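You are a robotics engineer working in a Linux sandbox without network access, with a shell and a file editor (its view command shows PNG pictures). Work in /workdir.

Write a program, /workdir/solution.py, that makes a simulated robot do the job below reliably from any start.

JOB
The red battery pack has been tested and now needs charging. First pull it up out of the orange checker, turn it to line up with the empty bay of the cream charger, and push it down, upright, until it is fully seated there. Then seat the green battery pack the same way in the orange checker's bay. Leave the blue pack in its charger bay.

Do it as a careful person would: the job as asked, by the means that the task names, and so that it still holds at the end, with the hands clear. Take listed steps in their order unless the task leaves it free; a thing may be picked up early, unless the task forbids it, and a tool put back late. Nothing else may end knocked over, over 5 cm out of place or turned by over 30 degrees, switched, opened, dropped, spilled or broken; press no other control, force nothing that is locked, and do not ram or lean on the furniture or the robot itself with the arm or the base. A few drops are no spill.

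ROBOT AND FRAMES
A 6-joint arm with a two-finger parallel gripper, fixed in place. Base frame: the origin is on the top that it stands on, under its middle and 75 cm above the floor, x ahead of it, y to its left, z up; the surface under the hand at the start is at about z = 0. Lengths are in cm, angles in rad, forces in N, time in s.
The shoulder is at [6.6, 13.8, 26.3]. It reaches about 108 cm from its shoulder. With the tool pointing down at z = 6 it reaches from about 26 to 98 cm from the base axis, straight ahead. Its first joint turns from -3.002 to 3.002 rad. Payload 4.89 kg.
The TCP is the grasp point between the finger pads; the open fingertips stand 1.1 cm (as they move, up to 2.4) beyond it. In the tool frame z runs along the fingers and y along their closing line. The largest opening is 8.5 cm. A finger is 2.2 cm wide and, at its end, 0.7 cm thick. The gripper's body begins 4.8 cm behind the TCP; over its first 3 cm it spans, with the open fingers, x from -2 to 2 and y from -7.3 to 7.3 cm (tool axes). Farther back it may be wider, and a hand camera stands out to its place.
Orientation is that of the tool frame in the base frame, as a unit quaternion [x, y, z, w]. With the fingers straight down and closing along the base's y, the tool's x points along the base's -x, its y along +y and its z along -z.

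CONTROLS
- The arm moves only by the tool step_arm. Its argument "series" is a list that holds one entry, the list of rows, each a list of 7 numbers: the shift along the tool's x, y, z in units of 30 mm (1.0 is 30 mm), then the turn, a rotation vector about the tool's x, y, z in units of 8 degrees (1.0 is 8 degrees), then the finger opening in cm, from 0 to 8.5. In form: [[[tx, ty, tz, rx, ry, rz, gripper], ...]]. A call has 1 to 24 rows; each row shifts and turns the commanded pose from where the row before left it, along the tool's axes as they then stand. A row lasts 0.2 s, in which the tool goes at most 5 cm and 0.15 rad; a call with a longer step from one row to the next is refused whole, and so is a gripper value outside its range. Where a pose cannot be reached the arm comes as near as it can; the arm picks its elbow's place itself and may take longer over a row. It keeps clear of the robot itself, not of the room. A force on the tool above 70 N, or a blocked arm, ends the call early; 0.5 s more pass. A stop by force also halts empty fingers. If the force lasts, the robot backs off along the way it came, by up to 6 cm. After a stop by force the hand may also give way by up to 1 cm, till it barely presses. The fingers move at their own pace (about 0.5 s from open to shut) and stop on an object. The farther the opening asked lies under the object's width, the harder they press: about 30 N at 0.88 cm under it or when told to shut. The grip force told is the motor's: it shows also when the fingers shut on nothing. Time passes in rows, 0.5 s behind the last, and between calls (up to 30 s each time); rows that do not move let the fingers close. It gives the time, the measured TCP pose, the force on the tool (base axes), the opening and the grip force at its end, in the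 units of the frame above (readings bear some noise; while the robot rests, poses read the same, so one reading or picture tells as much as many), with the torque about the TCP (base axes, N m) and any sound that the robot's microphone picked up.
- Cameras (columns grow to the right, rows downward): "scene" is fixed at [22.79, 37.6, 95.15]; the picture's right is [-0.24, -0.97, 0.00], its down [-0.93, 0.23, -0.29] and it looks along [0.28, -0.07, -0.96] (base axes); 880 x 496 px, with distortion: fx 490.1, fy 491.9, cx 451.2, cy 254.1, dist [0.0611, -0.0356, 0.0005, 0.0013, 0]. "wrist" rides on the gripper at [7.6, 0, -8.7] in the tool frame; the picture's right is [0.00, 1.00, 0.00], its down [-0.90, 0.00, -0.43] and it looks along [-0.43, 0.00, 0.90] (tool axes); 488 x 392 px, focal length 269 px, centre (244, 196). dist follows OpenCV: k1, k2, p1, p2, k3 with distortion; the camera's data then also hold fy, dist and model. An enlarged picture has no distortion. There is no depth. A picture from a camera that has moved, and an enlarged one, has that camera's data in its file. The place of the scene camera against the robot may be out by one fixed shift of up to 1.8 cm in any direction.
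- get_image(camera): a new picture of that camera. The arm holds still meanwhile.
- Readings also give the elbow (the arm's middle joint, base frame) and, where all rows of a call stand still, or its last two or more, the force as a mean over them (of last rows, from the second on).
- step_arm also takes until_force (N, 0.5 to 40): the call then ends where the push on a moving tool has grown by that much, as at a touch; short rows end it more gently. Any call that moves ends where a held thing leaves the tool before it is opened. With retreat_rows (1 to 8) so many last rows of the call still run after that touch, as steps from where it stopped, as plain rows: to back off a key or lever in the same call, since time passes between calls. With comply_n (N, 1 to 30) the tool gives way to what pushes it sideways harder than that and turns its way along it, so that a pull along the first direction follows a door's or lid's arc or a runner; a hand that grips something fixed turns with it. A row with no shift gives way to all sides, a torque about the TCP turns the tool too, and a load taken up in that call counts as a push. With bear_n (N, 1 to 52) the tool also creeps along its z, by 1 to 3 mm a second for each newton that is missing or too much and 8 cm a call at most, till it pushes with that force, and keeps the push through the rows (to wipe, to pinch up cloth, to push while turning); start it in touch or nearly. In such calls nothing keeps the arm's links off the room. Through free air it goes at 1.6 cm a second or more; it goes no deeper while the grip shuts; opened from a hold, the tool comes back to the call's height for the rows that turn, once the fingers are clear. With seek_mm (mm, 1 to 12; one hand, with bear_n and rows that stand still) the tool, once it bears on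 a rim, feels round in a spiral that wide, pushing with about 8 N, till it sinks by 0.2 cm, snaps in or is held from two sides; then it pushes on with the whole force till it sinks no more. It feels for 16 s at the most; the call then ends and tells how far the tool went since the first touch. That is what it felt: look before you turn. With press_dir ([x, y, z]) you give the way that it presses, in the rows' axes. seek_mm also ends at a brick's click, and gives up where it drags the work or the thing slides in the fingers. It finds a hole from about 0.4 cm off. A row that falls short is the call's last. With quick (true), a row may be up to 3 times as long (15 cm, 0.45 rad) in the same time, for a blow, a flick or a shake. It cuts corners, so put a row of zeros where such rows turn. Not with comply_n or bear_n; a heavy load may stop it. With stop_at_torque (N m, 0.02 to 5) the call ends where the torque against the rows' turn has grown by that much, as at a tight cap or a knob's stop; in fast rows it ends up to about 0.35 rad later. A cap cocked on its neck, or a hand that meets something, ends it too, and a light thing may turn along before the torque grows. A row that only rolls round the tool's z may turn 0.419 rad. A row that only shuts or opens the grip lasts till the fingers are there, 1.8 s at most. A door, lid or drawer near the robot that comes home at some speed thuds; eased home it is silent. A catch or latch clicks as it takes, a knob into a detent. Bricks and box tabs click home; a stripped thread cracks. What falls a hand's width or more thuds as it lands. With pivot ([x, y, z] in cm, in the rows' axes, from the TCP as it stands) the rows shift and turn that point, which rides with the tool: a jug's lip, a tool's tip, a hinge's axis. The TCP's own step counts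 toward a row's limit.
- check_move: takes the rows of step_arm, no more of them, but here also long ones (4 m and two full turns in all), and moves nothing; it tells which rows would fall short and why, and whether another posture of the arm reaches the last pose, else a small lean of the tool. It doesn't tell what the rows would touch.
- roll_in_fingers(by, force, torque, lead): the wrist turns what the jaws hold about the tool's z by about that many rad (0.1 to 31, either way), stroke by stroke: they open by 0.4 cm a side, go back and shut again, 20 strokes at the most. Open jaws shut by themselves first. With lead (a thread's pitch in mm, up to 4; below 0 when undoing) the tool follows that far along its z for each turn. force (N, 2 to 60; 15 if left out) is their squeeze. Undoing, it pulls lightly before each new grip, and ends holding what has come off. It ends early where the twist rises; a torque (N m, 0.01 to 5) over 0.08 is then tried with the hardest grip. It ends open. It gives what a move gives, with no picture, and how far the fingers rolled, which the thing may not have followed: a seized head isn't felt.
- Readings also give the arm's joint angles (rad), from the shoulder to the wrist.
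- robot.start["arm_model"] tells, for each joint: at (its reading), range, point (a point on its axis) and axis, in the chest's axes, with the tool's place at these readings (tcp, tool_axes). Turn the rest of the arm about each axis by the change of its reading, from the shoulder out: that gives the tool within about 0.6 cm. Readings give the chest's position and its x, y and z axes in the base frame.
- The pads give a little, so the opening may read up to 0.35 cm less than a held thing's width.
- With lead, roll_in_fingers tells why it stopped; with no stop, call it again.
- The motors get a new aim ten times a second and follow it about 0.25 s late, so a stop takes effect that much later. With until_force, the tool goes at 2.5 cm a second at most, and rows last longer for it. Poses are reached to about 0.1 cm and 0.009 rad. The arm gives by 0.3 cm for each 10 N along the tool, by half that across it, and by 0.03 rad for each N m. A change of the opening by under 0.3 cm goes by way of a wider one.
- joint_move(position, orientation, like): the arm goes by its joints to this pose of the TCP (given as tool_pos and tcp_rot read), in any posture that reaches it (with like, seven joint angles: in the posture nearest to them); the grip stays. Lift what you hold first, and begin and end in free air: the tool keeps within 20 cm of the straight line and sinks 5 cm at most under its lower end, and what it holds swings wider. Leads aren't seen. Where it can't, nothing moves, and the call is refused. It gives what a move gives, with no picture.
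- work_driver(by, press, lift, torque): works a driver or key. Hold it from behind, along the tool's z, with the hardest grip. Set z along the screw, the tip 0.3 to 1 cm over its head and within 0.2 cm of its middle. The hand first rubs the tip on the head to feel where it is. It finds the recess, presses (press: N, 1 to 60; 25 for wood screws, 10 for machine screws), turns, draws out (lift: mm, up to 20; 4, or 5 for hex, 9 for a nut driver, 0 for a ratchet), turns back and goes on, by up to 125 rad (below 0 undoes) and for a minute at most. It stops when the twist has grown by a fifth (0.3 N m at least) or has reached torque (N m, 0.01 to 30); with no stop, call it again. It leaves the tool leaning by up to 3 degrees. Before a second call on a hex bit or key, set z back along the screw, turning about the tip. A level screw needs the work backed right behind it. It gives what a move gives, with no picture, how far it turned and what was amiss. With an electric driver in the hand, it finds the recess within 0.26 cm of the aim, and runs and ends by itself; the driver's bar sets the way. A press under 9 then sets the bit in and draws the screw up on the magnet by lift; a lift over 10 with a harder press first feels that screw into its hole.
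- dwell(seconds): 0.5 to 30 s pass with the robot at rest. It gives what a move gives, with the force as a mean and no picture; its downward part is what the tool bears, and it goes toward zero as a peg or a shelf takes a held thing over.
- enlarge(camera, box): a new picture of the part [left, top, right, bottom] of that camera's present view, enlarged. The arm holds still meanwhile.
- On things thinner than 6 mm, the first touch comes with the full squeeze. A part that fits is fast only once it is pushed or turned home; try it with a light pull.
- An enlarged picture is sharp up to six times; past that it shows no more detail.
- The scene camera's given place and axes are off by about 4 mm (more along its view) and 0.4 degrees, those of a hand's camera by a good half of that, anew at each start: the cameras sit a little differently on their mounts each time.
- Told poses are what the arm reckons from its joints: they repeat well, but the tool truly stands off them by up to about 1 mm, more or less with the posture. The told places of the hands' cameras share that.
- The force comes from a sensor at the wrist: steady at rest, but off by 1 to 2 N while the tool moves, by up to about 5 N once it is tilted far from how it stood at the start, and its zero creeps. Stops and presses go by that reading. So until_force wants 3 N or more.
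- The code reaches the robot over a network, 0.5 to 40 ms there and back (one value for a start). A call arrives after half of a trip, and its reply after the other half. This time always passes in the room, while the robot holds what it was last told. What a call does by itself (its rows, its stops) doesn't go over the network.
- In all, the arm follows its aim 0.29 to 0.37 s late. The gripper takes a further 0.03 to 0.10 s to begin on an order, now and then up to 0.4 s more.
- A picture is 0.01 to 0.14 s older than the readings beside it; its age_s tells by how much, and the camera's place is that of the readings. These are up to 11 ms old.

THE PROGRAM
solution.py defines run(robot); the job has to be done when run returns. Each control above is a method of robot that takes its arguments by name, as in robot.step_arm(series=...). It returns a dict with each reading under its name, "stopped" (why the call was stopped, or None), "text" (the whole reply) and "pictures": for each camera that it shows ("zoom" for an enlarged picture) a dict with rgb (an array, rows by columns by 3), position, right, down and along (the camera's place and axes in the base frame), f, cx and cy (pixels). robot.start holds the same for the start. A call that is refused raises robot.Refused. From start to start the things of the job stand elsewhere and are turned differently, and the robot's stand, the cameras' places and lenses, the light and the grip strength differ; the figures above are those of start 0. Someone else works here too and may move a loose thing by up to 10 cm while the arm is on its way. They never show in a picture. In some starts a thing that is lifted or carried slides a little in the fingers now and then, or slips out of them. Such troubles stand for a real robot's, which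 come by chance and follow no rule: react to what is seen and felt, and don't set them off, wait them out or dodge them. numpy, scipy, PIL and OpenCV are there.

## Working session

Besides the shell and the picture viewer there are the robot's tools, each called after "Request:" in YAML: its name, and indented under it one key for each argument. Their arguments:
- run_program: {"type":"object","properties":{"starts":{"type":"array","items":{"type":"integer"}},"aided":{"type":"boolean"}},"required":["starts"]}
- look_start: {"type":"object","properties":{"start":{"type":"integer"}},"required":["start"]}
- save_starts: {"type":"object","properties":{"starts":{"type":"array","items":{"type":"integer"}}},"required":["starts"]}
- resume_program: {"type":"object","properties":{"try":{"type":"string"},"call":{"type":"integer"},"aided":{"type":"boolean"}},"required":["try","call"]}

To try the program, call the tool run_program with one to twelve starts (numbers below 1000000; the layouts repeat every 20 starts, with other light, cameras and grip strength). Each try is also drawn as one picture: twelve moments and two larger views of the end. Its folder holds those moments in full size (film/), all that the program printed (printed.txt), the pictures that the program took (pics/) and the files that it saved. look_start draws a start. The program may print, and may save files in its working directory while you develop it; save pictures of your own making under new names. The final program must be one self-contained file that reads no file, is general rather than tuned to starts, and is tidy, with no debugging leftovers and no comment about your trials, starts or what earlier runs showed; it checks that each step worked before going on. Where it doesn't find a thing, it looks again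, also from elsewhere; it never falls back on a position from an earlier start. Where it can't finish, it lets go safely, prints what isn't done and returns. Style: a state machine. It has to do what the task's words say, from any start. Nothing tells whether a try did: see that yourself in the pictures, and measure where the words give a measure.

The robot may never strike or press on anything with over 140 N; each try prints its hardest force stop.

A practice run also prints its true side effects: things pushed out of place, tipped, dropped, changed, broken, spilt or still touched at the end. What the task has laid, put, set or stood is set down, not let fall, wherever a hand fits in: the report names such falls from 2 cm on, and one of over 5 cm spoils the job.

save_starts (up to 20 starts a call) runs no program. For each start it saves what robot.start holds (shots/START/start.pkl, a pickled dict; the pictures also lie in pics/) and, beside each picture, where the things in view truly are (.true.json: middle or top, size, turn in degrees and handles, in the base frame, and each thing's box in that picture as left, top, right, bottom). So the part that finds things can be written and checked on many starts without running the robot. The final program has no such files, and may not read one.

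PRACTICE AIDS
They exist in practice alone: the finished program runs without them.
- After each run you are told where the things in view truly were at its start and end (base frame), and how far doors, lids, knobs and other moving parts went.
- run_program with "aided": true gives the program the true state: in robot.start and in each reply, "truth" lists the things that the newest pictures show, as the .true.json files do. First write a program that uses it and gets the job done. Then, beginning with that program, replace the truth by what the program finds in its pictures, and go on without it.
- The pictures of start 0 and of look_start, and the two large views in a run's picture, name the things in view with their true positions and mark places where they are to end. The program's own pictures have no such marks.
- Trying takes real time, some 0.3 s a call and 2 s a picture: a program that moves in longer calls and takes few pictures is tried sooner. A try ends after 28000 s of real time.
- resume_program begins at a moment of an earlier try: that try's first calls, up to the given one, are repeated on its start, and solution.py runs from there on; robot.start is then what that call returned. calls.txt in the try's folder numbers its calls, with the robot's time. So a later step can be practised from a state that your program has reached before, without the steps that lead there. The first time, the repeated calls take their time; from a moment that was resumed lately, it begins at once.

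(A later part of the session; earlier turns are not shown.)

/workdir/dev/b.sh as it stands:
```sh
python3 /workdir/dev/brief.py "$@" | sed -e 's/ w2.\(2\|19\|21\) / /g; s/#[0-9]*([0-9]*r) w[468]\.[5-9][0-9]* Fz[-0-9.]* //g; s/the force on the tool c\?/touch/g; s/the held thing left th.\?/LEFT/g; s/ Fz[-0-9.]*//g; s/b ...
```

Request:
run_program:
  starts: [0,2,3,6,8,10]
  aided: true

```text
start 0: the program ran to its end; ended at 420 s after 243 calls; force stops 0; side effects: none; picture: runs/011_start0/film.png
truly, at the start (base frame, cm): battery pack middle [54.6, 50.3, 5.2], turned -45.0 degrees; second charger bay top [74.4, 41.6, 1.6], turned -135.0 degrees; battery pack middle [32.7, 40.2, 3.6], turned -109.0 degrees; checker bay top [54.6, 50.3, 1.6], turned -45.0 degrees; soldering station switch middle [57.6, 1.1, 9.4], slid to 0.0 (shut 0.0, open 1.0); rubber foot middle [77.5, 12.1, 23.4], turned -150.0 degrees; soldering iron middle [42.5, -2.9, 4.2], turned -135.0 degrees; heat dial middle [53.0, 1.9, 2.7], turned to 0.0 degrees (shut 0.0, open 180.0); iron cord middle [42.9, 12.3, 0.7]; lid middle [72.5, 3.2, 14.4], turned -135.0 degrees; flux brush middle [54.3, 13.0, 0.4], turned -53.0 degrees; soldering station middle [59.8, -1.8, 4.4], turned -135.0 degrees; rubber foot middle [80.4, 11.6, 23.4], turned -138.0 degrees; iron stand middle [41.7, -2.1, 2.9], turned -135.0 degrees; bench scale tare button middle [46.2, 28.7, 1.9], slid to -0.0 (shut 0.0, open 0.2); top right parts cabinet drawer middle [81.8, 8.7, 24.8], slid to 0.0 (shut 0.0, open 12.5)
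truly, at the end (base frame, cm): battery pack middle [74.5, 41.7, 5.2], turned -135.0 degrees; second charger bay top [74.4, 41.6, 1.6], turned -135.0 degrees; battery pack middle [54.8, 50.2, 5.2], turned -42.0 degrees; checker bay top [54.8, 50.2, 1.6], turned -41.0 degrees; checker button middle [50.8, 45.7, 1.8], slid to -0.0 (shut 0.0, open 0.2); pack checker middle [53.0, 48.3, 1.9], turned -41.0 degrees; charger switch middle [71.1, 43.9, 2.2], slid to 0.0 (shut 0.0, open 1.0); bench scale tare button middle [46.2, 28.7, 1.9], slid to -0.0 (shut 0.0, open 0.2); battery pack middle [78.7, 45.9, 5.2], turned -135.0 degrees; bench scale middle [56.2, 26.5, 0.9], turned -135.0 degrees; pack charger middle [75.0, 45.2, 1.9], turned -135.0 degrees; pack charger plug middle [89.7, 52.9, 12.0], turned -45.0 degrees; nylon bush middle [84.8, 19.4, 23.4], turned -124.0 degrees; rubber foot middle [77.5, 12.1, 23.4], turned -150.0 degrees
truly, parts that move: soldering station switch slides from 0 (shut) to 10 (open) mm: 0 at the start, 0 to 0 on the way, 0 at the end; heat dial turns from 0 (shut) to 180 (open) degrees: 0 at the start, 0 to 0 on the way, 0 at the end; bench scale tare button slides from 0 (shut) to 2 (open) mm: -0 at the start, -0 to -0 on the way, -0 at the end; top right parts cabinet drawer slides from 0 (shut) to 125 (open) mm: 0 at the start, 0 to 0 on the way, 0 at the end; checker button slides from 0 (shut) to 2 (open) mm: -0 at the start, -0 to -0 on the way, -0 at the end; charger switch slides from 0 (shut) to 10 (open) mm: 0 at the start, 0 to 0 on the way, 0 at the end; sprung jaw of the board holder slides from 0 (shut) to 14 (open) mm: 3.8 at the start, 3.8 to 3.8 on the way, 3.8 at the end; second second parts cabinet drawer slides from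 0 (shut) to 125 (open) mm: 0 at the start, 0 to 0 on the way, 0 at the end
DROP red [ 2.83 -0.03  3.15]
The red pack slipped from the grip; looking for it.
DROP green [-3.28 -0.03  3.09]
The green pack slipped from the grip; looking for it.
The green pack slipped from the grip; looking for it.
The green pack slipped from the grip; looking for it.
Done: the red pack is seated in the charger and the green pack in the checker.
surv find plan gras lift carr carr lift carr reco find plan gras lift carr carr inse pres chec find plan gras lift carr reco find plan gras lift carr reco find plan gras lift carr carr set_ find plan gras lift carr reco find plan gras reco find plan gras lift carr set_ find plan gras lift set_ find plan gras lift carr carr inse pres chec fina

start 2: the program ran to its end; ended at 147 s after 77 calls; force stops 0; side effects: pack was not pressed home; picture: runs/011_start2/film.png
truly, at the start (base frame, cm): battery pack middle [8.0, 79.2, 5.2], turned 0.0 degrees; second charger bay top [28.2, 87.0, 1.6], turned -90.0 degrees; battery pack middle [10.3, 45.4, 3.6], turned 133.0 degrees; checker bay top [8.0, 79.2, 1.6], turned 0.0 degrees; bench scale tare button middle [17.4, 58.0, 1.9], slid to -0.0 (shut 0.0, open 0.2); checker button middle [8.0, 73.2, 1.8], slid to -0.0 (shut 0.0, open 0.2); bench scale middle [26.0, 63.5, 0.9], turned -90.0 degrees; iron cord middle [26.7, 44.0, 0.7]; pack checker middle [8.0, 76.6, 1.9], turned 0.0 degrees; flux brush middle [34.2, 52.5, 0.4], turned -8.0 degrees; soldering station switch middle [45.0, 46.5, 9.4], slid to 0.0 (shut 0.0, open 1.0)
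truly, at the end (base frame, cm): battery pack middle [28.2, 88.1, 5.6], turned -90.0 degrees; second charger bay top [28.2, 87.0, 1.6], turned -90.0 degrees; battery pack middle [10.3, 45.4, 3.6], turned 133.0 degrees; checker bay top [8.0, 79.2, 1.6], turned 0.0 degrees; battery pack middle [28.2, 93.7, 5.6], turned -90.0 degrees; charger switch middle [24.2, 86.3, 2.2], slid to 0.0 (shut 0.0, open 1.0); pack charger middle [26.1, 90.0, 1.9], turned -90.0 degrees; pack charger plug middle [31.0, 105.8, 12.0], turned 0.0 degrees; pack charger cord middle [29.7, 102.2, 2.6]; wing nut middle [52.3, 89.5, 16.7], turned -78.0 degrees; long screw middle [51.2, 97.4, 16.0], turned -96.0 degrees; nut middle [52.3, 79.8, 16.2], turned -36.0 degrees; pack checker middle [8.0, 76.6, 1.9], turned 0.0 degrees; board brush middle [43.0, 69.0, 1.7], turned -90.0 degrees; nylon bush middle [51.3, 78.7, 23.4], turned -79.0 degrees; heat-shrink sleeve middle [51.3, 79.3, 1.4], turned -80.0 degrees
truly, parts that move: bench scale tare button slides from 0 (shut) to 2 (open) mm: -0 at the start, -0 to -0 on the way, -0 at the end; checker button slides from 0 (shut) to 2 (open) mm: -0 at the start, -0 to -0 on the way, -0 at the end; soldering station switch slides from 0 (shut) to 10 (open) mm: 0 at the start, 0 to 0 on the way, 0 at the end; charger switch slides from 0 (shut) to 10 (open) mm: 0 at the start, 0 to 0 on the way, 0 at the end; heat dial turns from 0 (shut) to 180 (open) degrees: 0 at the start, 0 to 0 on the way, 0 at the end; brass wool slides from 0 (shut) to 10 (open) mm: -0 at the start, -0 to -0 on the way, -0 at the end; second second parts cabinet drawer slides from 0 (shut) to 125 (open) mm: 0 at the start, 0 to 0 on the way, 0 at the end
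DROP red [2.17 0.02 3.18]
The red pack slipped from the grip; looking for it.
The red pack slipped from the grip; looking for it.
Not done (too many tries at PUT_ASIDE): the red pack is not seated in the charger; the green pack is not seated in the checker.
surv find plan gras lift carr carr reco find plan gras reco find plan gras lift carr put_ carr put_ carr put_ carr put_ carr put_ carr put_ carr put_ carr put_ carr put_ carr put_ carr put_ carr reco

start 3: the program ran to its end; ended at 224 s after 130 calls; force stops 0; side effects: none; picture: runs/011_start3/film.png
truly, at the start (base frame, cm): battery pack middle [64.2, -3.0, 5.2], turned -90.0 degrees; second charger bay top [72.0, -23.2, 1.6], turned 180.0 degrees; battery pack middle [36.9, 3.8, 3.6], turned -9.0 degrees; checker bay top [64.2, -3.0, 1.6], turned -90.0 degrees
truly, at the end (base frame, cm): battery pack middle [72.2, -23.3, 5.2], turned -180.0 degrees; second charger bay top [72.0, -23.2, 1.6], turned 180.0 degrees; battery pack middle [64.3, -3.1, 5.2], turned -90.0 degrees; checker bay top [64.2, -3.1, 1.6], turned -90.0 degrees; checker button middle [58.2, -3.1, 1.8], slid to -0.0 (shut 0.0, open 0.2); pack checker middle [61.6, -3.1, 1.9], turned -90.0 degrees; charger switch middle [71.3, -19.2, 2.2], slid to 0.0 (shut 0.0, open 1.0); bench scale tare button middle [43.0, -12.4, 1.9], slid to -0.0 (shut 0.0, open 0.2); battery pack middle [78.0, -23.2, 5.2], turned 180.0 degrees; bench scale middle [48.5, -21.0, 0.9], turned 180.0 degrees; pack charger middle [75.0, -21.1, 1.9], turned 180.0 degrees; pack charger plug middle [90.8, -26.0, 12.0], turned -90.0 degrees; nylon bush middle [63.6, -46.3, 23.4], turned -169.0 degrees; board brush middle [54.0, -38.0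, 1.7], turned 180.0 degrees; rubber foot middle [53.3, -46.3, 23.4], turned 165.0 degrees
truly, parts that move: checker button slides from 0 (shut) to 2 (open) mm: -0 at the start, -0 to -0 on the way, -0 at the end; charger switch slides from 0 (shut) to 10 (open) mm: 0 at the start, 0 to 0 on the way, 0 at the end; bench scale tare button slides from 0 (shut) to 2 (open) mm: -0 at the start, -0 to -0 on the way, -0 at the end; heat dial turns from 0 (shut) to 180 (open) degrees: 0 at the start, 0 to 0 on the way, 0 at the end; soldering station switch slides from 0 (shut) to 10 (open) mm: 0 at the start, 0 to 0 on the way, 0 at the end; second second parts cabinet drawer slides from 0 (shut) to 125 (open) mm: 0 at the start, 0 to 0 on the way, 0 at the end; third second parts cabinet drawer slides from 0 (shut) to 125 (open) mm: 0 at the start, 0 to 0 on the way, 0 at the end
DROP red [ 2.69 -0.03  3.17]
DROP green [-0.99  0.04  3.09]
The green pack slipped from the grip; looking for it.
Done: the red pack is seated in the charger and the green pack in the checker.
surv find plan gras lift carr carr lift carr inse pres chec find plan gras lift carr reco find plan gras lift carr carr inse pres chec fina

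start 6: the program ran to its end; ended at 430 s after 237 calls; force stops 0; side effects: none; picture: runs/011_start6/film.png
truly, at the start (base frame, cm): battery pack middle [69.2, -8.0, 5.2], turned -90.0 degrees; second charger bay top [77.0, -28.2, 1.6], turned -180.0 degrees; battery pack middle [60.5, 9.4, 3.6], turned 13.0 degrees; checker bay top [69.2, -8.0, 1.6], turned -90.0 degrees; soldering station switch middle [36.5, -45.0, 9.4], slid to 0.0 (shut 0.0, open 1.0); rubber foot middle [58.4, -51.3, 23.4], turned 165.0 degrees; lid middle [48.5, -54.0, 14.4], turned -180.0 degrees; bench scale tare button middle [48.0, -17.4, 1.9], slid to -0.0 (shut 0.0, open 0.2); iron cord middle [34.0, -26.7, 0.7]; flux brush middle [42.5, -34.2, 0.4], turned -98.0 degrees; bench scale middle [53.5, -26.0, 0.9], turned -180.0 degrees; heat dial middle [33.8, -41.1, 2.7], turned to 0.0 degrees (shut 0.0, open 180.0); top right parts cabinet drawer middle [59.0, -56.7, 24.8], slid to 0.0 (shut 0.0, open 12.5); washer middle [60.2, -52.3, 15.9], turned -167.0 degrees; rinsing beaker middle [50.0, -43.0, 3.8], turned -180.0 degrees; soldering iron middle [23.0, -37.1, 4.2], turned -180.0 degrees
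truly, at the end (base frame, cm): battery pack middle [77.2, -28.3, 5.2], turned -180.0 degrees; second charger bay top [77.0, -28.2, 1.6], turned -180.0 degrees; battery pack middle [68.9, -8.2, 5.2], turned -90.0 degrees; checker bay top [68.8, -8.2, 1.6], turned -90.0 degrees; checker button middle [62.8, -8.1, 1.8], slid to -0.0 (shut 0.0, open 0.2); pack checker middle [66.2, -8.1, 1.9], turned -90.0 degrees; charger switch middle [76.3, -24.2, 2.2], slid to 0.0 (shut 0.0, open 1.0); bench scale tare button middle [48.0, -17.4, 1.9], slid to -0.0 (shut 0.0, open 0.2); bench scale middle [53.5, -26.0, 0.9], turned -180.0 degrees; pack charger middle [80.0, -26.1, 1.9], turned -180.0 degrees; pack charger plug middle [95.8, -31.0, 12.0], turned -90.0 degrees; pack charger cord middle [92.2, -29.7, 2.6]; nylon bush middle [68.7, -51.2, 23.4], turned -169.0 degrees; board brush middle [59.0, -43.0, 1.7], turned -180.0 degrees; rubber foot middle [58.4, -51.3, 23.4], turned 165.0 degrees
truly, parts that move: soldering station switch slides from 0 (shut) to 10 (open) mm: 0 at the start, 0 to 0 on the way, 0 at the end; bench scale tare button slides from 0 (shut) to 2 (open) mm: -0 at the start, -0 to -0 on the way, -0 at the end; heat dial turns from 0 (shut) to 180 (open) degrees: 0 at the start, 0 to 0 on the way, 0 at the end; top right parts cabinet drawer slides from 0 (shut) to 125 (open) mm: 0 at the start, 0 to 0 on the way, 0 at the end; checker button slides from 0 (shut) to 2 (open) mm: -0 at the start, -0 to -0 on the way, -0 at the end; charger switch slides from 0 (shut) to 10 (open) mm: 0 at the start, 0 to 0 on the way, 0 at the end; second second parts cabinet drawer slides from 0 (shut) to 125 (open) mm: 0 at the start, 0 to 0 on the way, 0 at the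 end; third second parts cabinet drawer slides from 0 (shut) to 125 (open) mm: 0 at the start, 0 to 0 on the way, 0 at the end
DROP red [3.54 0.02 3.21]
The red pack slipped from the grip; looking for it.
DROP green [-2.27 -0.    3.47]
The green pack slipped from the grip; looking for it.
The green pack slipped from the grip; looking for it.
The green pack slipped from the grip; looking for it.
Done: the red pack is seated in the charger and the green pack in the checker.
surv find plan gras lift carr carr reco find plan gras lift carr set_ find plan gras lift carr set_ find plan gras lift carr carr inse pres chec find plan gras lift carr reco find plan gras lift carr reco find plan gras reco find plan gras lift reco find plan gras lift carr set_ find plan gras lift carr carr inse pres chec fina

start 8: the program ran to its end; ended at 313 s after 229 calls; force stops 0; side effects: charger was pushed out of place; picture: runs/011_start8/film.png
truly, at the start (base frame, cm): battery pack middle [51.1, 39.7, 5.2], turned -45.0 degrees; second charger bay top [70.9, 31.0, 1.6], turned -135.0 degrees; battery pack middle [35.9, 39.7, 3.6], turned 69.0 degrees; checker bay top [51.1, 39.7, 1.6], turned -45.0 degrees; checker button middle [46.8, 35.5, 1.8], slid to -0.0 (shut 0.0, open 0.2); pack checker middle [49.2, 37.9, 1.9], turned -45.0 degrees
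truly, at the end (base frame, cm): battery pack middle [65.7, 40.1, 5.2], turned -168.0 degrees; second charger bay top [65.6, 40.1, 1.6], turned -168.0 degrees; battery pack middle [51.1, 39.6, 5.2], turned -45.0 degrees; checker bay top [51.1, 39.6, 1.6], turned -45.0 degrees; checker button middle [46.9, 35.4, 1.8], slid to -0.0 (shut 0.0, open 0.2); pack checker middle [49.3, 37.8, 1.9], turned -45.0 degrees; charger switch middle [64.1, 43.8, 2.2], slid to 0.0 (shut 0.0, open 1.0); battery pack middle [71.7, 41.4, 5.2], turned -168.0 degrees; pack charger middle [68.1, 42.8, 1.9], turned -168.0 degrees; bench scale middle [52.7, 15.9, 0.9], turned -135.0 degrees; pack charger plug middle [86.1, 42.3, 12.0], turned -45.0 degrees; pack charger cord middle [81.5, 42.3, 2.7]; nylon bush middle [81.3, 8.8, 23.4], turned -124.0 degrees; board brush middle [68.6, 7.8, 1.7], turned -135.0 degrees; rubber foot middle [74.0, 1.5, 23.4], turned -150.0 degrees
truly, parts that move: checker button slides from 0 (shut) to 2 (open) mm: -0 at the start, -0 to -0 on the way, -0 at the end; charger switch slides from 0 (shut) to 10 (open) mm: 0 at the start, 0 to 0 on the way, 0 at the end; bench scale tare button slides from 0 (shut) to 2 (open) mm: -0 at the start, -0 to -0 on the way, -0 at the end
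DROP red [1.09 0.01 3.14]
DROP green [-0.7  -0.05  3.24]
The green pack slipped from the grip; looking for it.
Done: the red pack is seated in the charger and the green pack in the checker.
surv find plan gras lift carr carr carr lift carr inse lift carr inse lift carr carr inse lift carr inse lift carr inse lift carr inse lift carr inse lift carr inse lift carr inse put_ carr carr set_ find plan gras lift carr carr inse pres chec find plan gras lift carr reco find plan gras lift carr carr set_ find plan gras lift carr carr inse pres chec fina

start 10: the program ran to its end; ended at 652 s after 350 calls; force stops 0; side effects: none; picture: runs/011_start10/film.png
truly, at the start (base frame, cm): battery pack middle [8.0, 74.2, 5.2], turned 0.0 degrees; second charger bay top [28.2, 82.0, 1.6], turned -90.0 degrees; battery pack middle [0.6, 45.0, 3.6], turned 175.0 degrees; checker bay top [8.0, 74.2, 1.6], turned 0.0 degrees; checker button middle [8.0, 68.2, 1.8], slid to -0.0 (shut 0.0, open 0.2); bench scale tare button middle [17.4, 53.0, 1.9], slid to -0.0 (shut 0.0, open 0.2); pack checker middle [8.0, 71.6, 1.9], turned 0.0 degrees; bench scale middle [26.0, 58.5, 0.9], turned -90.0 degrees; charger switch middle [24.2, 81.3, 2.2], slid to 0.0 (shut 0.0, open 1.0); iron cord middle [26.7, 39.0, 0.7]
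truly, at the end (base frame, cm): battery pack middle [28.4, 82.1, 5.2], turned -90.0 degrees; second charger bay top [28.2, 82.0, 1.6], turned -90.0 degrees; battery pack middle [8.4, 74.4, 5.2], turned -1.0 degrees; checker bay top [8.2, 74.3, 1.6], turned -1.0 degrees; checker button middle [8.1, 68.3, 1.8], slid to -0.0 (shut 0.0, open 0.2); pack checker middle [8.1, 71.7, 1.9], turned -1.0 degrees; charger switch middle [24.2, 81.3, 2.2], slid to 0.0 (shut 0.0, open 1.0); bench scale tare button middle [17.4, 53.0, 1.9], slid to -0.0 (shut 0.0, open 0.2); battery pack middle [28.2, 88.0, 5.2], turned -90.0 degrees; bench scale middle [26.0, 58.5, 0.9], turned -90.0 degrees; pack charger middle [26.1, 85.0, 1.9], turned -90.0 degrees; pack charger plug middle [31.0, 100.8, 12.0], turned 0.0 degrees; pack charger cord middle [29.7, 97.2, 2.6]; board brush middle [43.0, 64.0, 1.7], turned -90.0 degrees; rubber foot middle [51.3, 63.3, 23.4], turned -105.0 degrees
truly, parts that move: checker button slides from 0 (shut) to 2 (open) mm: -0 at the start, -0 to -0 on the way, -0 at the end; bench scale tare button slides from 0 (shut) to 2 (open) mm: -0 at the start, -0 to -0 on the way, -0 at the end; charger switch slides from 0 (shut) to 10 (open) mm: 0 at the start, 0 to 0 on the way, 0 at the end; top drawer unit drawer slides from 0 (shut) to 455 (open) mm: 0 at the start, 0 to 0 on the way, 0 at the end; soldering station switch slides from 0 (shut) to 10 (open) mm: 0 at the start, 0 to 0 on the way, 0 at the end; second second parts cabinet drawer slides from 0 (shut) to 125 (open) mm: 0 at the start, 0 to 0 on the way, 0 at the end; third second parts cabinet drawer slides from 0 (shut) to 125 (open) mm: 0 at the start, 0 to 0 on the way, 0 at the end; heat dial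 turns from 0 (shut) to 180 (open) degrees: 0 at the start, 0 to 0 on the way, 0 at the end
The red pack slipped from the grip; looking for it.
DROP red [ 3.69 -0.04  3.13]
The red pack slipped from the grip; looking for it.
The red pack slipped from the grip; looking for it.
The red pack slipped from the grip; looking for it.
The red pack slipped from the grip; looking for it.
The red pack slipped from the grip; looking for it.
DROP green [-1.69  0.01  2.85]
The green pack slipped from the grip; looking for it.
Done: the red pack is seated in the charger and the green pack in the checker.
surv find plan gras lift carr carr reco find plan gras lift carr reco find plan gras lift carr set_ find plan gras lift carr reco find plan gras lift carr set_ find plan gras lift reco find plan gras lift carr reco find plan gras lift carr set_ find plan gras lift carr set_ find plan gras lift carr reco find plan gras lift carr set_ find plan gras lift carr set_ find plan gras lift lift carr carr inse pres chec find plan gras lift carr reco find plan gras lift carr carr inse pres chec fina
```

```bash
cd /workdir && sh dev/b.sh 011_start2 011_start8 | sed 's/ \[10.3,45.4,3.6\]133\/0//g; s/ \[35.9,39.7,3.6\]69\/0//g' | cut -c1-420; sed -n '/^RECOVER/,$p' runs/011_start2/log.txt | cut -c1-200 | head -70
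```

```text
== 011_start2
|FIND_ |CALIB |MEASU |SURVE f23[10.3,45.5,3.6]133/0:0.97 
FIND_ f29[8.0,79.3,5.2]-0/0:0.95 |PLAN #29 BAY slant=0 at=[0. 0. 1.6] goal=<[28.21 87.14 5.2] -90/0> |Gok 
LIFT #35(8r) T[8.0,79.3,8.4]0/0 f36[8.1,79.3,8.5]-0/1:0.94 
CARRY #37(2r) T[9.3,79.0,8.4]-5/0 f38[9.4,79.0,8.4]-5/0:0.92 
CARRY #39(16r) T[28.2,83.3,8.4]-90/0 f40[28.2,83.3,8.4]-90/0:1.00 #41(3r) #42(3r) w3.19 #43(3r) w0.0 |RECOV 
FIND_ T[28.2,88.1,5.6]-90/43 f52[28.2,88.1,5.6]-91/43:0.88 |PLAN #52 bay=False w=2.2 open=4.8 slant=48 at=[0.9 0. 1.2] goal=<[16.24 86.14 3.6] -80/0> |GRASP f54[28.2,88.2,5.6]-90/43:1.00 f56[28.1,88.3,5.6]-101/43:0.00 |RECOV 
FIND_ f66[28.2,88.1,5.6]-89/44:0.90 |PLAN #66 bay=False w=2.2 open=4.8 slant=49 at=[0.9 0. 1.19] goal=<[28.23 78.14 3.6] -140/0> |Gok 
LIFT #72(8r) T[28.3,88.1,8.7]-89/43 f73[28.3,88.3,8.8]-89/43:0.94 
CARRY |PUT_A 
CARRY |PUT_A 
CARRY |PUT_A 
CARRY |PUT_A 
CARRY |PUT_A 
CARRY |PUT_A 
CARRY |PUT_A 
CARRY |PUT_A 
CARRY |PUT_A 
CARRY |PUT_A 
CARRY |PUT_A 
CARRY |RECOV #74(21r) row 4: touch
== 011_start8
|FIND_ |CALIB |MEASU |SURVE f21[35.8,39.6,3.6]69/0:0.98 
FIND_ f27[51.0,39.7,5.2]-45/0:0.95 |PLAN #27 BAY slant=0 at=[0. 0. 1.6] goal=<[70.93 31.01 5.2] -135/0> |Gok 
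LIFT #33(8r) T[51.0,39.8,8.4]-45/0 f34[51.0,39.8,8.4]-44/0:1.00 
CARRY #35(2r) T[51.9,38.4,8.4]-51/0 f36[51.8,38.4,8.4]-51/0:0.98 
CARRY #37(15r) T[68.2,28.3,8.3]-135/0 f38[68.2,28.2,8.3]-135/0:0.98 #39(3r) #40(3r) w3.2 #41(3r) T[71.7,31.8,5.7]-136/38 f42[70.1,30.2,9.7]-135/9:0.54 
CARRY #43(3r) T[72.6,32.6,5.6]-135/42 f44[71.3,31.1,7.3]-135/30:0.58 
LIFT #45(5r) T[72.5,32.6,6.2]-135/42 f46[71.4,31.5,8.4]-135/17:0.52 
CARRY #47(4r) T[72.4,32.6,6.7]-135/26 f48[70.9,31.0,8.6]-135/3:0.48 
INSER #50(24r) row 9: touch T[73.1,33.1,6.2]-135/35 f51[71.8,31.8,8.2]-134/1:0.56 
LIFT #52(2r) T[73.1,33.1,6.4]-135/35 f53[71.8,31.8,8.4]-134/2:0.66 
CARRY #54(2r) T[73.2,33.2,6.5]-135/32 f55[71.9,31.8,8.5]-134/0:0.42 
INSER #57(22r) row 6: touch T[73.3,33.4,6.1]-134/39 f58[72.1,32.1,7.5]-133/12:0.64 
LIFT #59(4r) T[73.4,33.5,7.4]-134/39 f60[72.1,32.1,8.9]-133/12:0.53 
CARRY #61(3r) T[73.6,33.8,7.3]-133/28 f62[72.3,32.3,8.9]-133/10:0.44 
CARRY #63(3r) T[73.4,33.4,6.5]-134/38 f64[72.3,32.2,8.3]-134/0:0.42 
INSER #66(20r) row 6: touch T[73.4,33.4,5.8]-133/38 f67[72.3,32.2,7.6]-133/2:0.58 
LIFT #68(3r) T[73.4,33.4,6.7]-133/38 f69[72.3,32.2,8.6]-133/0:0.48 
CARRY #70(2r) T[73.5,33.6,6.6]-133/38 f71[72.5,32.4,8.4]-133/0:0.41 
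INSER #73(22r) row 6: touch T[73.8,33.9,6.0]-133/39 f74[72.8,32.8,7.7]-133/2:0.41 
LIFT #75(3r) T[73.8,34.0,6.8]-133/39 f76[72.8,32.8,8.6]-133/0:0.39 
CARRY #77(2r) T[73.7,33.7,6.6]-133/39 f78[72.6,32.5,8.3]-133/1:0.34 
INSER #80(22r) row 8: touch T[74.1,34.0,5.9]-133/39 f81[73.1,32.8,7.5]-133/4:0.58 
LIFT #82(4r) T[74.1,34.0,7.0]-133/39 f83[73.1,32.8,8.6]-133/3:0.42 
CARRY #84(2r) T[74.0,34.3,6.9]-132/35 f85[73.0,33.1,8.5]-132/4:0.41 
INSER T[74.1,34.3,6.9]-132/35 #87(23r) row 9: touch T[74.1,34.5,5.9]-133/39 f88[73.1,33.4,7.5]-133/5:0.53 
LIFT #89(4r) T[74.1,34.5,7.0]-133/39 f90[73.2,33.5,8.9]-133/4:0.39 
CARRY #91(2r) T[74.0,34.4,6.4]-132/44 f92[73.1,33.3,8.3]-132/4:0.58 
INSER #94(20r) row 7: touch T[74.3,34.3,5.7]-132/39 f95[73.2,33.2,7.2]-133/3:0.61 
LIFT #96(4r) T[74.1,34.3,6.9]-133/39 f97[73.2,33.2,8.9]-133/4:0.44 
CARRY #98(2r) T[74.3,34.6,6.4]-133/43 f99[73.4,33.5,8.2]-133/6:0.62 
INSER #101(21r) row 5: touch T[74.7,35.1,6.2]-132/38 f102[73.8,34.0,7.9]-132/0:0.27 
LIFT #103(3r) T[74.7,35.2,6.8]-132/38 f104[73.8,34.0,8.4]-132/0:0.39 
CARRY #105(2r) T[74.5,34.8,6.7]-132/39 f106[73.5,33.7,8.4]-132/1:0.39 
INSER |PUT_A 
CARRY #107(3r) T[73.0,33.9,6.7]-133/39 f108[72.0,32.8,8.4]-133/0:0.45 
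CARRY #109(10r) T[64.6,40.6,6.7]-141/39 f110[63.5,39.6,8.3]-140/3:0.33 |SET_D #111(24r) row 3: touch 
FIND_ T[66.6,40.0,5.9]-168/37 f120[66.6,40.0,5.9]-168/37:0.97 |PLAN #120 BAY slant=27 at=[0.55 -0. 1.47] goal=<[65.72 40.07 5.2] -168/0> |Gok 
LIFT #126(7r) T[66.5,40.0,8.9]-168/38 f127[66.5,40.0,8.9]-168/38:1.00 
CARRY #128(12r) T[66.1,38.4,8.3]-168/0 f129[66.1,38.3,8.3]-168/0:1.00 
CARRY #130(3r) T[65.7,40.1,8.4]-168/0 f131[65.7,40.1,8.4]-168/0:0.98 
INSER #133(20r) row 16: touch T[35.9,39.7,3.6]69/0 f134[65.7,40.1,5.2]-168/0:1.00 |PRESS |CHECK f150[65.7,40.0,5.2]-167/0:0.95 
FIND_ f156[35.8,39.6,3.6]69/0:0.96 |PLAN #156 BAY slant=0 at=[0. 0. 1.6] goal=<[51.06 39.72 5.2] -45/0> |Gok 
LIFT #162(11r) T[35.8,39.6,8.4]69/0 f163[35.8,39.6,8.3]69/0:0.98 
CARRY #164(18r) T[48.3,42.5,8.4]-45/0 f165[48.3,42.5,8.4]-45/0:0.94 #166(3r) #167(3r) w3.2 #168(3r) w0.0 |RECOV 
FIND_ T[51.9,39.0,5.4]-45/61 f177[51.9,39.0,5.4]-45/61:0.97 |PLAN #177 bay=False w=2.2 open=4.8 slant=61 at=[-1.05 -0. 0.99] goal=<[57.9 32.98 3.6] -40/0> |Gok 
LIFT #183(7r) T[51.9,39.0,8.3]-45/61 f184[51.9,39.0,8.2]-44/59:0.76 
CARRY #185(4r) T[52.6,38.3,11.3]-45/54 f186[52.6,38.3,11.5]-44/55:0.82 
CARRY #187(9r) T[58.0,32.8,8.3]-40/1 f188[58.0,32.8,8.3]-40/1:0.60 |SET_D #189(24r) row 22: touch 
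FIND_ T[57.9,33.0,3.6]-40/0 f198[57.8,33.0,3.6]-40/0:0.99 |PLAN #198 BAY slant=0 at=[0. 0. 1.6] goal=<[51.06 39.72 5.2] -45/0> |Gok 
LIFT #204(11r) T[57.8,33.1,8.4]-40/0 f205[57.8,33.0,8.4]-40/0:1.00 
CARRY #206(5r) T[53.8,37.0,8.5]-45/0 f207[53.8,37.0,8.5]-45/0:0.98 
CARRY #208(4r) T[51.1,39.8,8.4]-45/0 f209[51.1,39.8,8.4]-45/0:1.00 
INSER #211(21r) row 16: touch T f212[51.1,39.5,5.3]-45/0:0.91 |PRESS |CHECK f222[51.1,39.6,5.2]-45/0:0.88 |FINAL
RECOVER
     step 44 3 t 78.9 [28.23, 84.96, 9.98] F [-0.5, -0.1, 0.0] w 4.79 0.1  
     step 45 3 t 80.2 [28.23, 85.0, 13.04] F [-0.9, -0.2, -0.4] w 4.79 0.0  
     step 46 3 t 81.6 [28.23, 85.0, 13.03] F [-1.0, 0.1, -0.3] w 8.51 0.1  
FIND_PACK
     step 47 3 t 82.9 [26.66, 79.14, 14.92] F [-0.7, 0.0, 0.0] w 8.51 0.1  
        TRUE [([28.2, 88.1, 5.6], -90.0, 43), ([10.3, 45.4, 3.6], 133.0, 0)]
    fit_device #48 (<[ 8.08 76.67  0.  ] yaw -0 tilt 0>, 1.00) 0.0s
    fit_device #48 (<[26.12 90.23  0.  ] yaw -90 tilt 0>, 1.00) 0.1s
    spot_packs #48 ((<[28.05 85.46  5.8 ] yaw 83 tilt 90>, 15.92)) 0.6s
     step 50 14 t 87.1 [22.23, 86.96, 15.1] F [-0.6, 0.0, -0.1] w 8.51 0.1  
    fit_device #51 (<[ 8.05 76.75  0.  ] yaw -0 tilt 0>, 1.00) 0.0s
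    fit_device #51 (<[26.16 90.06  0.  ] yaw -90 tilt 0>, 0.85) 0.3s
    spot_packs #51 ((<[29.71 86.98  3.6 ] yaw 18 tilt 90>, 9.23)) 0.6s
    fit_pack #52 (<[28.24 88.14  5.56] yaw -91 tilt 43>, 0.88) 2.6s
PLAN
    plan #52 plan bay=False w=2.2 open=4.8 slant=48 at=[0.9 0.  1.2] goal=<[16.24 86.14  3.6 ] yaw -80 tilt 0> 0.3s
GRASP
     step 53 12 t 94.1 [28.23, 88.28, 13.0] F [-0.8, -0.2, 0.1] w 4.79 0.2  
    fit_pack #54 (<[28.24 88.19  5.56] yaw -90 tilt 43>, 1.00) 0.2s
     step 55 14 t 97.8 [28.27, 88.37, 6.99] F [-0.5, -0.6, 0.4] w 4.79 0.0  
    fit_pack #56 (<[28.15 88.27  5.56] yaw -101 tilt 43>, 0.00) 0.0s
RECOVER
     step 57 3 t 99.1 [28.27, 88.37, 7.0] F [-0.5, -0.7, 0.1] w 4.79 0.0  
     step 58 5 t 100.8 [28.28, 88.4, 13.04] F [-0.6, -0.2, -0.1] w 4.79 0.0  
     step 59 3 t 102.6 [28.28, 88.39, 13.03] F [-0.7, 0.0, 0.3] w 8.51 0.1  
FIND_PACK
     step 60 24 t 108.2 [31.64, 85.33, 14.38] F [-0.4, 0.1, 0.1] w 8.51 0.1  
     step 61 13 t 111.5 [34.04, 86.76, 15.02] F [-0.3, -0.6, 0.5] w 8.51 0.0  
    fit_device #62 (<[ 8.03 76.67  0.  ] yaw -0 tilt 0>, 0.00) 0.0s
    fit_device #62 (<[24.71 70.73  0.  ] yaw -3 tilt 0>, 0.43) 0.2s
    fit_device #62 (<[26.01 90.04  0.  ] yaw -90 tilt 0>, 0.56) 0.2s
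    fit_device #62 (<[42.42 77.2   0.  ] yaw 57 tilt 0>, 0.41) 0.2s
    spot_packs #62 ((<[28.01 88.13  4.9 ] yaw 33 tilt 90>, 21.51)) 0.5s
     step 64 14 t 116.5 [26.56, 82.29, 14.99] F [-0.7, -0.3, 0.1] w 8.51 0.1  
    fit_device #65 (<[ 8.09 76.67  0.  ] yaw 0 tilt 0>, 1.00) 0.1s
    fit_device #65 (<[26.13 90.19  0.  ] yaw -90 tilt 0>, 1.00) 0.1s
    spot_packs #65 ((<[28.06 85.94  5.8 ] yaw -128 tilt 90>, 14.26)) 0.4s
    fit_pack #66 (<[28.23 88.14  5.59] yaw -89 tilt 44>, 0.90) 2.6s
PLAN
    plan #66 plan bay=False w=2.2 open=4.8 slant=49 at=[0.9  0.   1.19] goal=<[28.23 78.14  3.6 ] yaw -140 tilt 0> 0.5s
GRASP
     step 67 24 t 125.7 [28.22, 88.32, 13.03] F [-0.7, -0.5, -0.1] w 4.79 0.0  
    fit_pack #68 (<[28.21 88.18  5.59] yaw -89 tilt 44>, 1.00) 0.2s
     step 69 13 t 129.2 [28.27, 88.35, 7.05] F [-0.6, -0.2, 0.1] w 4.79 0.0  
    fit_pack #70 (<[28.18 88.23  5.59] yaw -88 tilt 44>, 0.97) 0.2s
     step 71 3 t 131.1 [28.28, 88.34, 7.08] F [0.1, -1.2, 0.7] w 2.2 32.9  
LIFT
     step 72 8 t 133.3 [28.31, 88.42, 10.19] F [-0.8, -0.2, -0.7] w 2.2 33.2  
        TRUE [([28.3, 88.1, 8.7], -89.0, 43), ([10.3, 45.4, 3.6], 133.0, 0)]
    fit_held_pack #73 (<[28.3  88.31  8.83] yaw -89 tilt 43>, 0.94) 0.2s
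CARRY
PUT_ASIDE
CARRY
PUT_ASIDE
CARRY
PUT_ASIDE
CARRY
PUT_ASIDE
CARRY
PUT_ASIDE
CARRY
PUT_ASIDE
CARRY
PUT_ASIDE
CARRY
PUT_ASIDE
CARRY
PUT_ASIDE
CARRY
```

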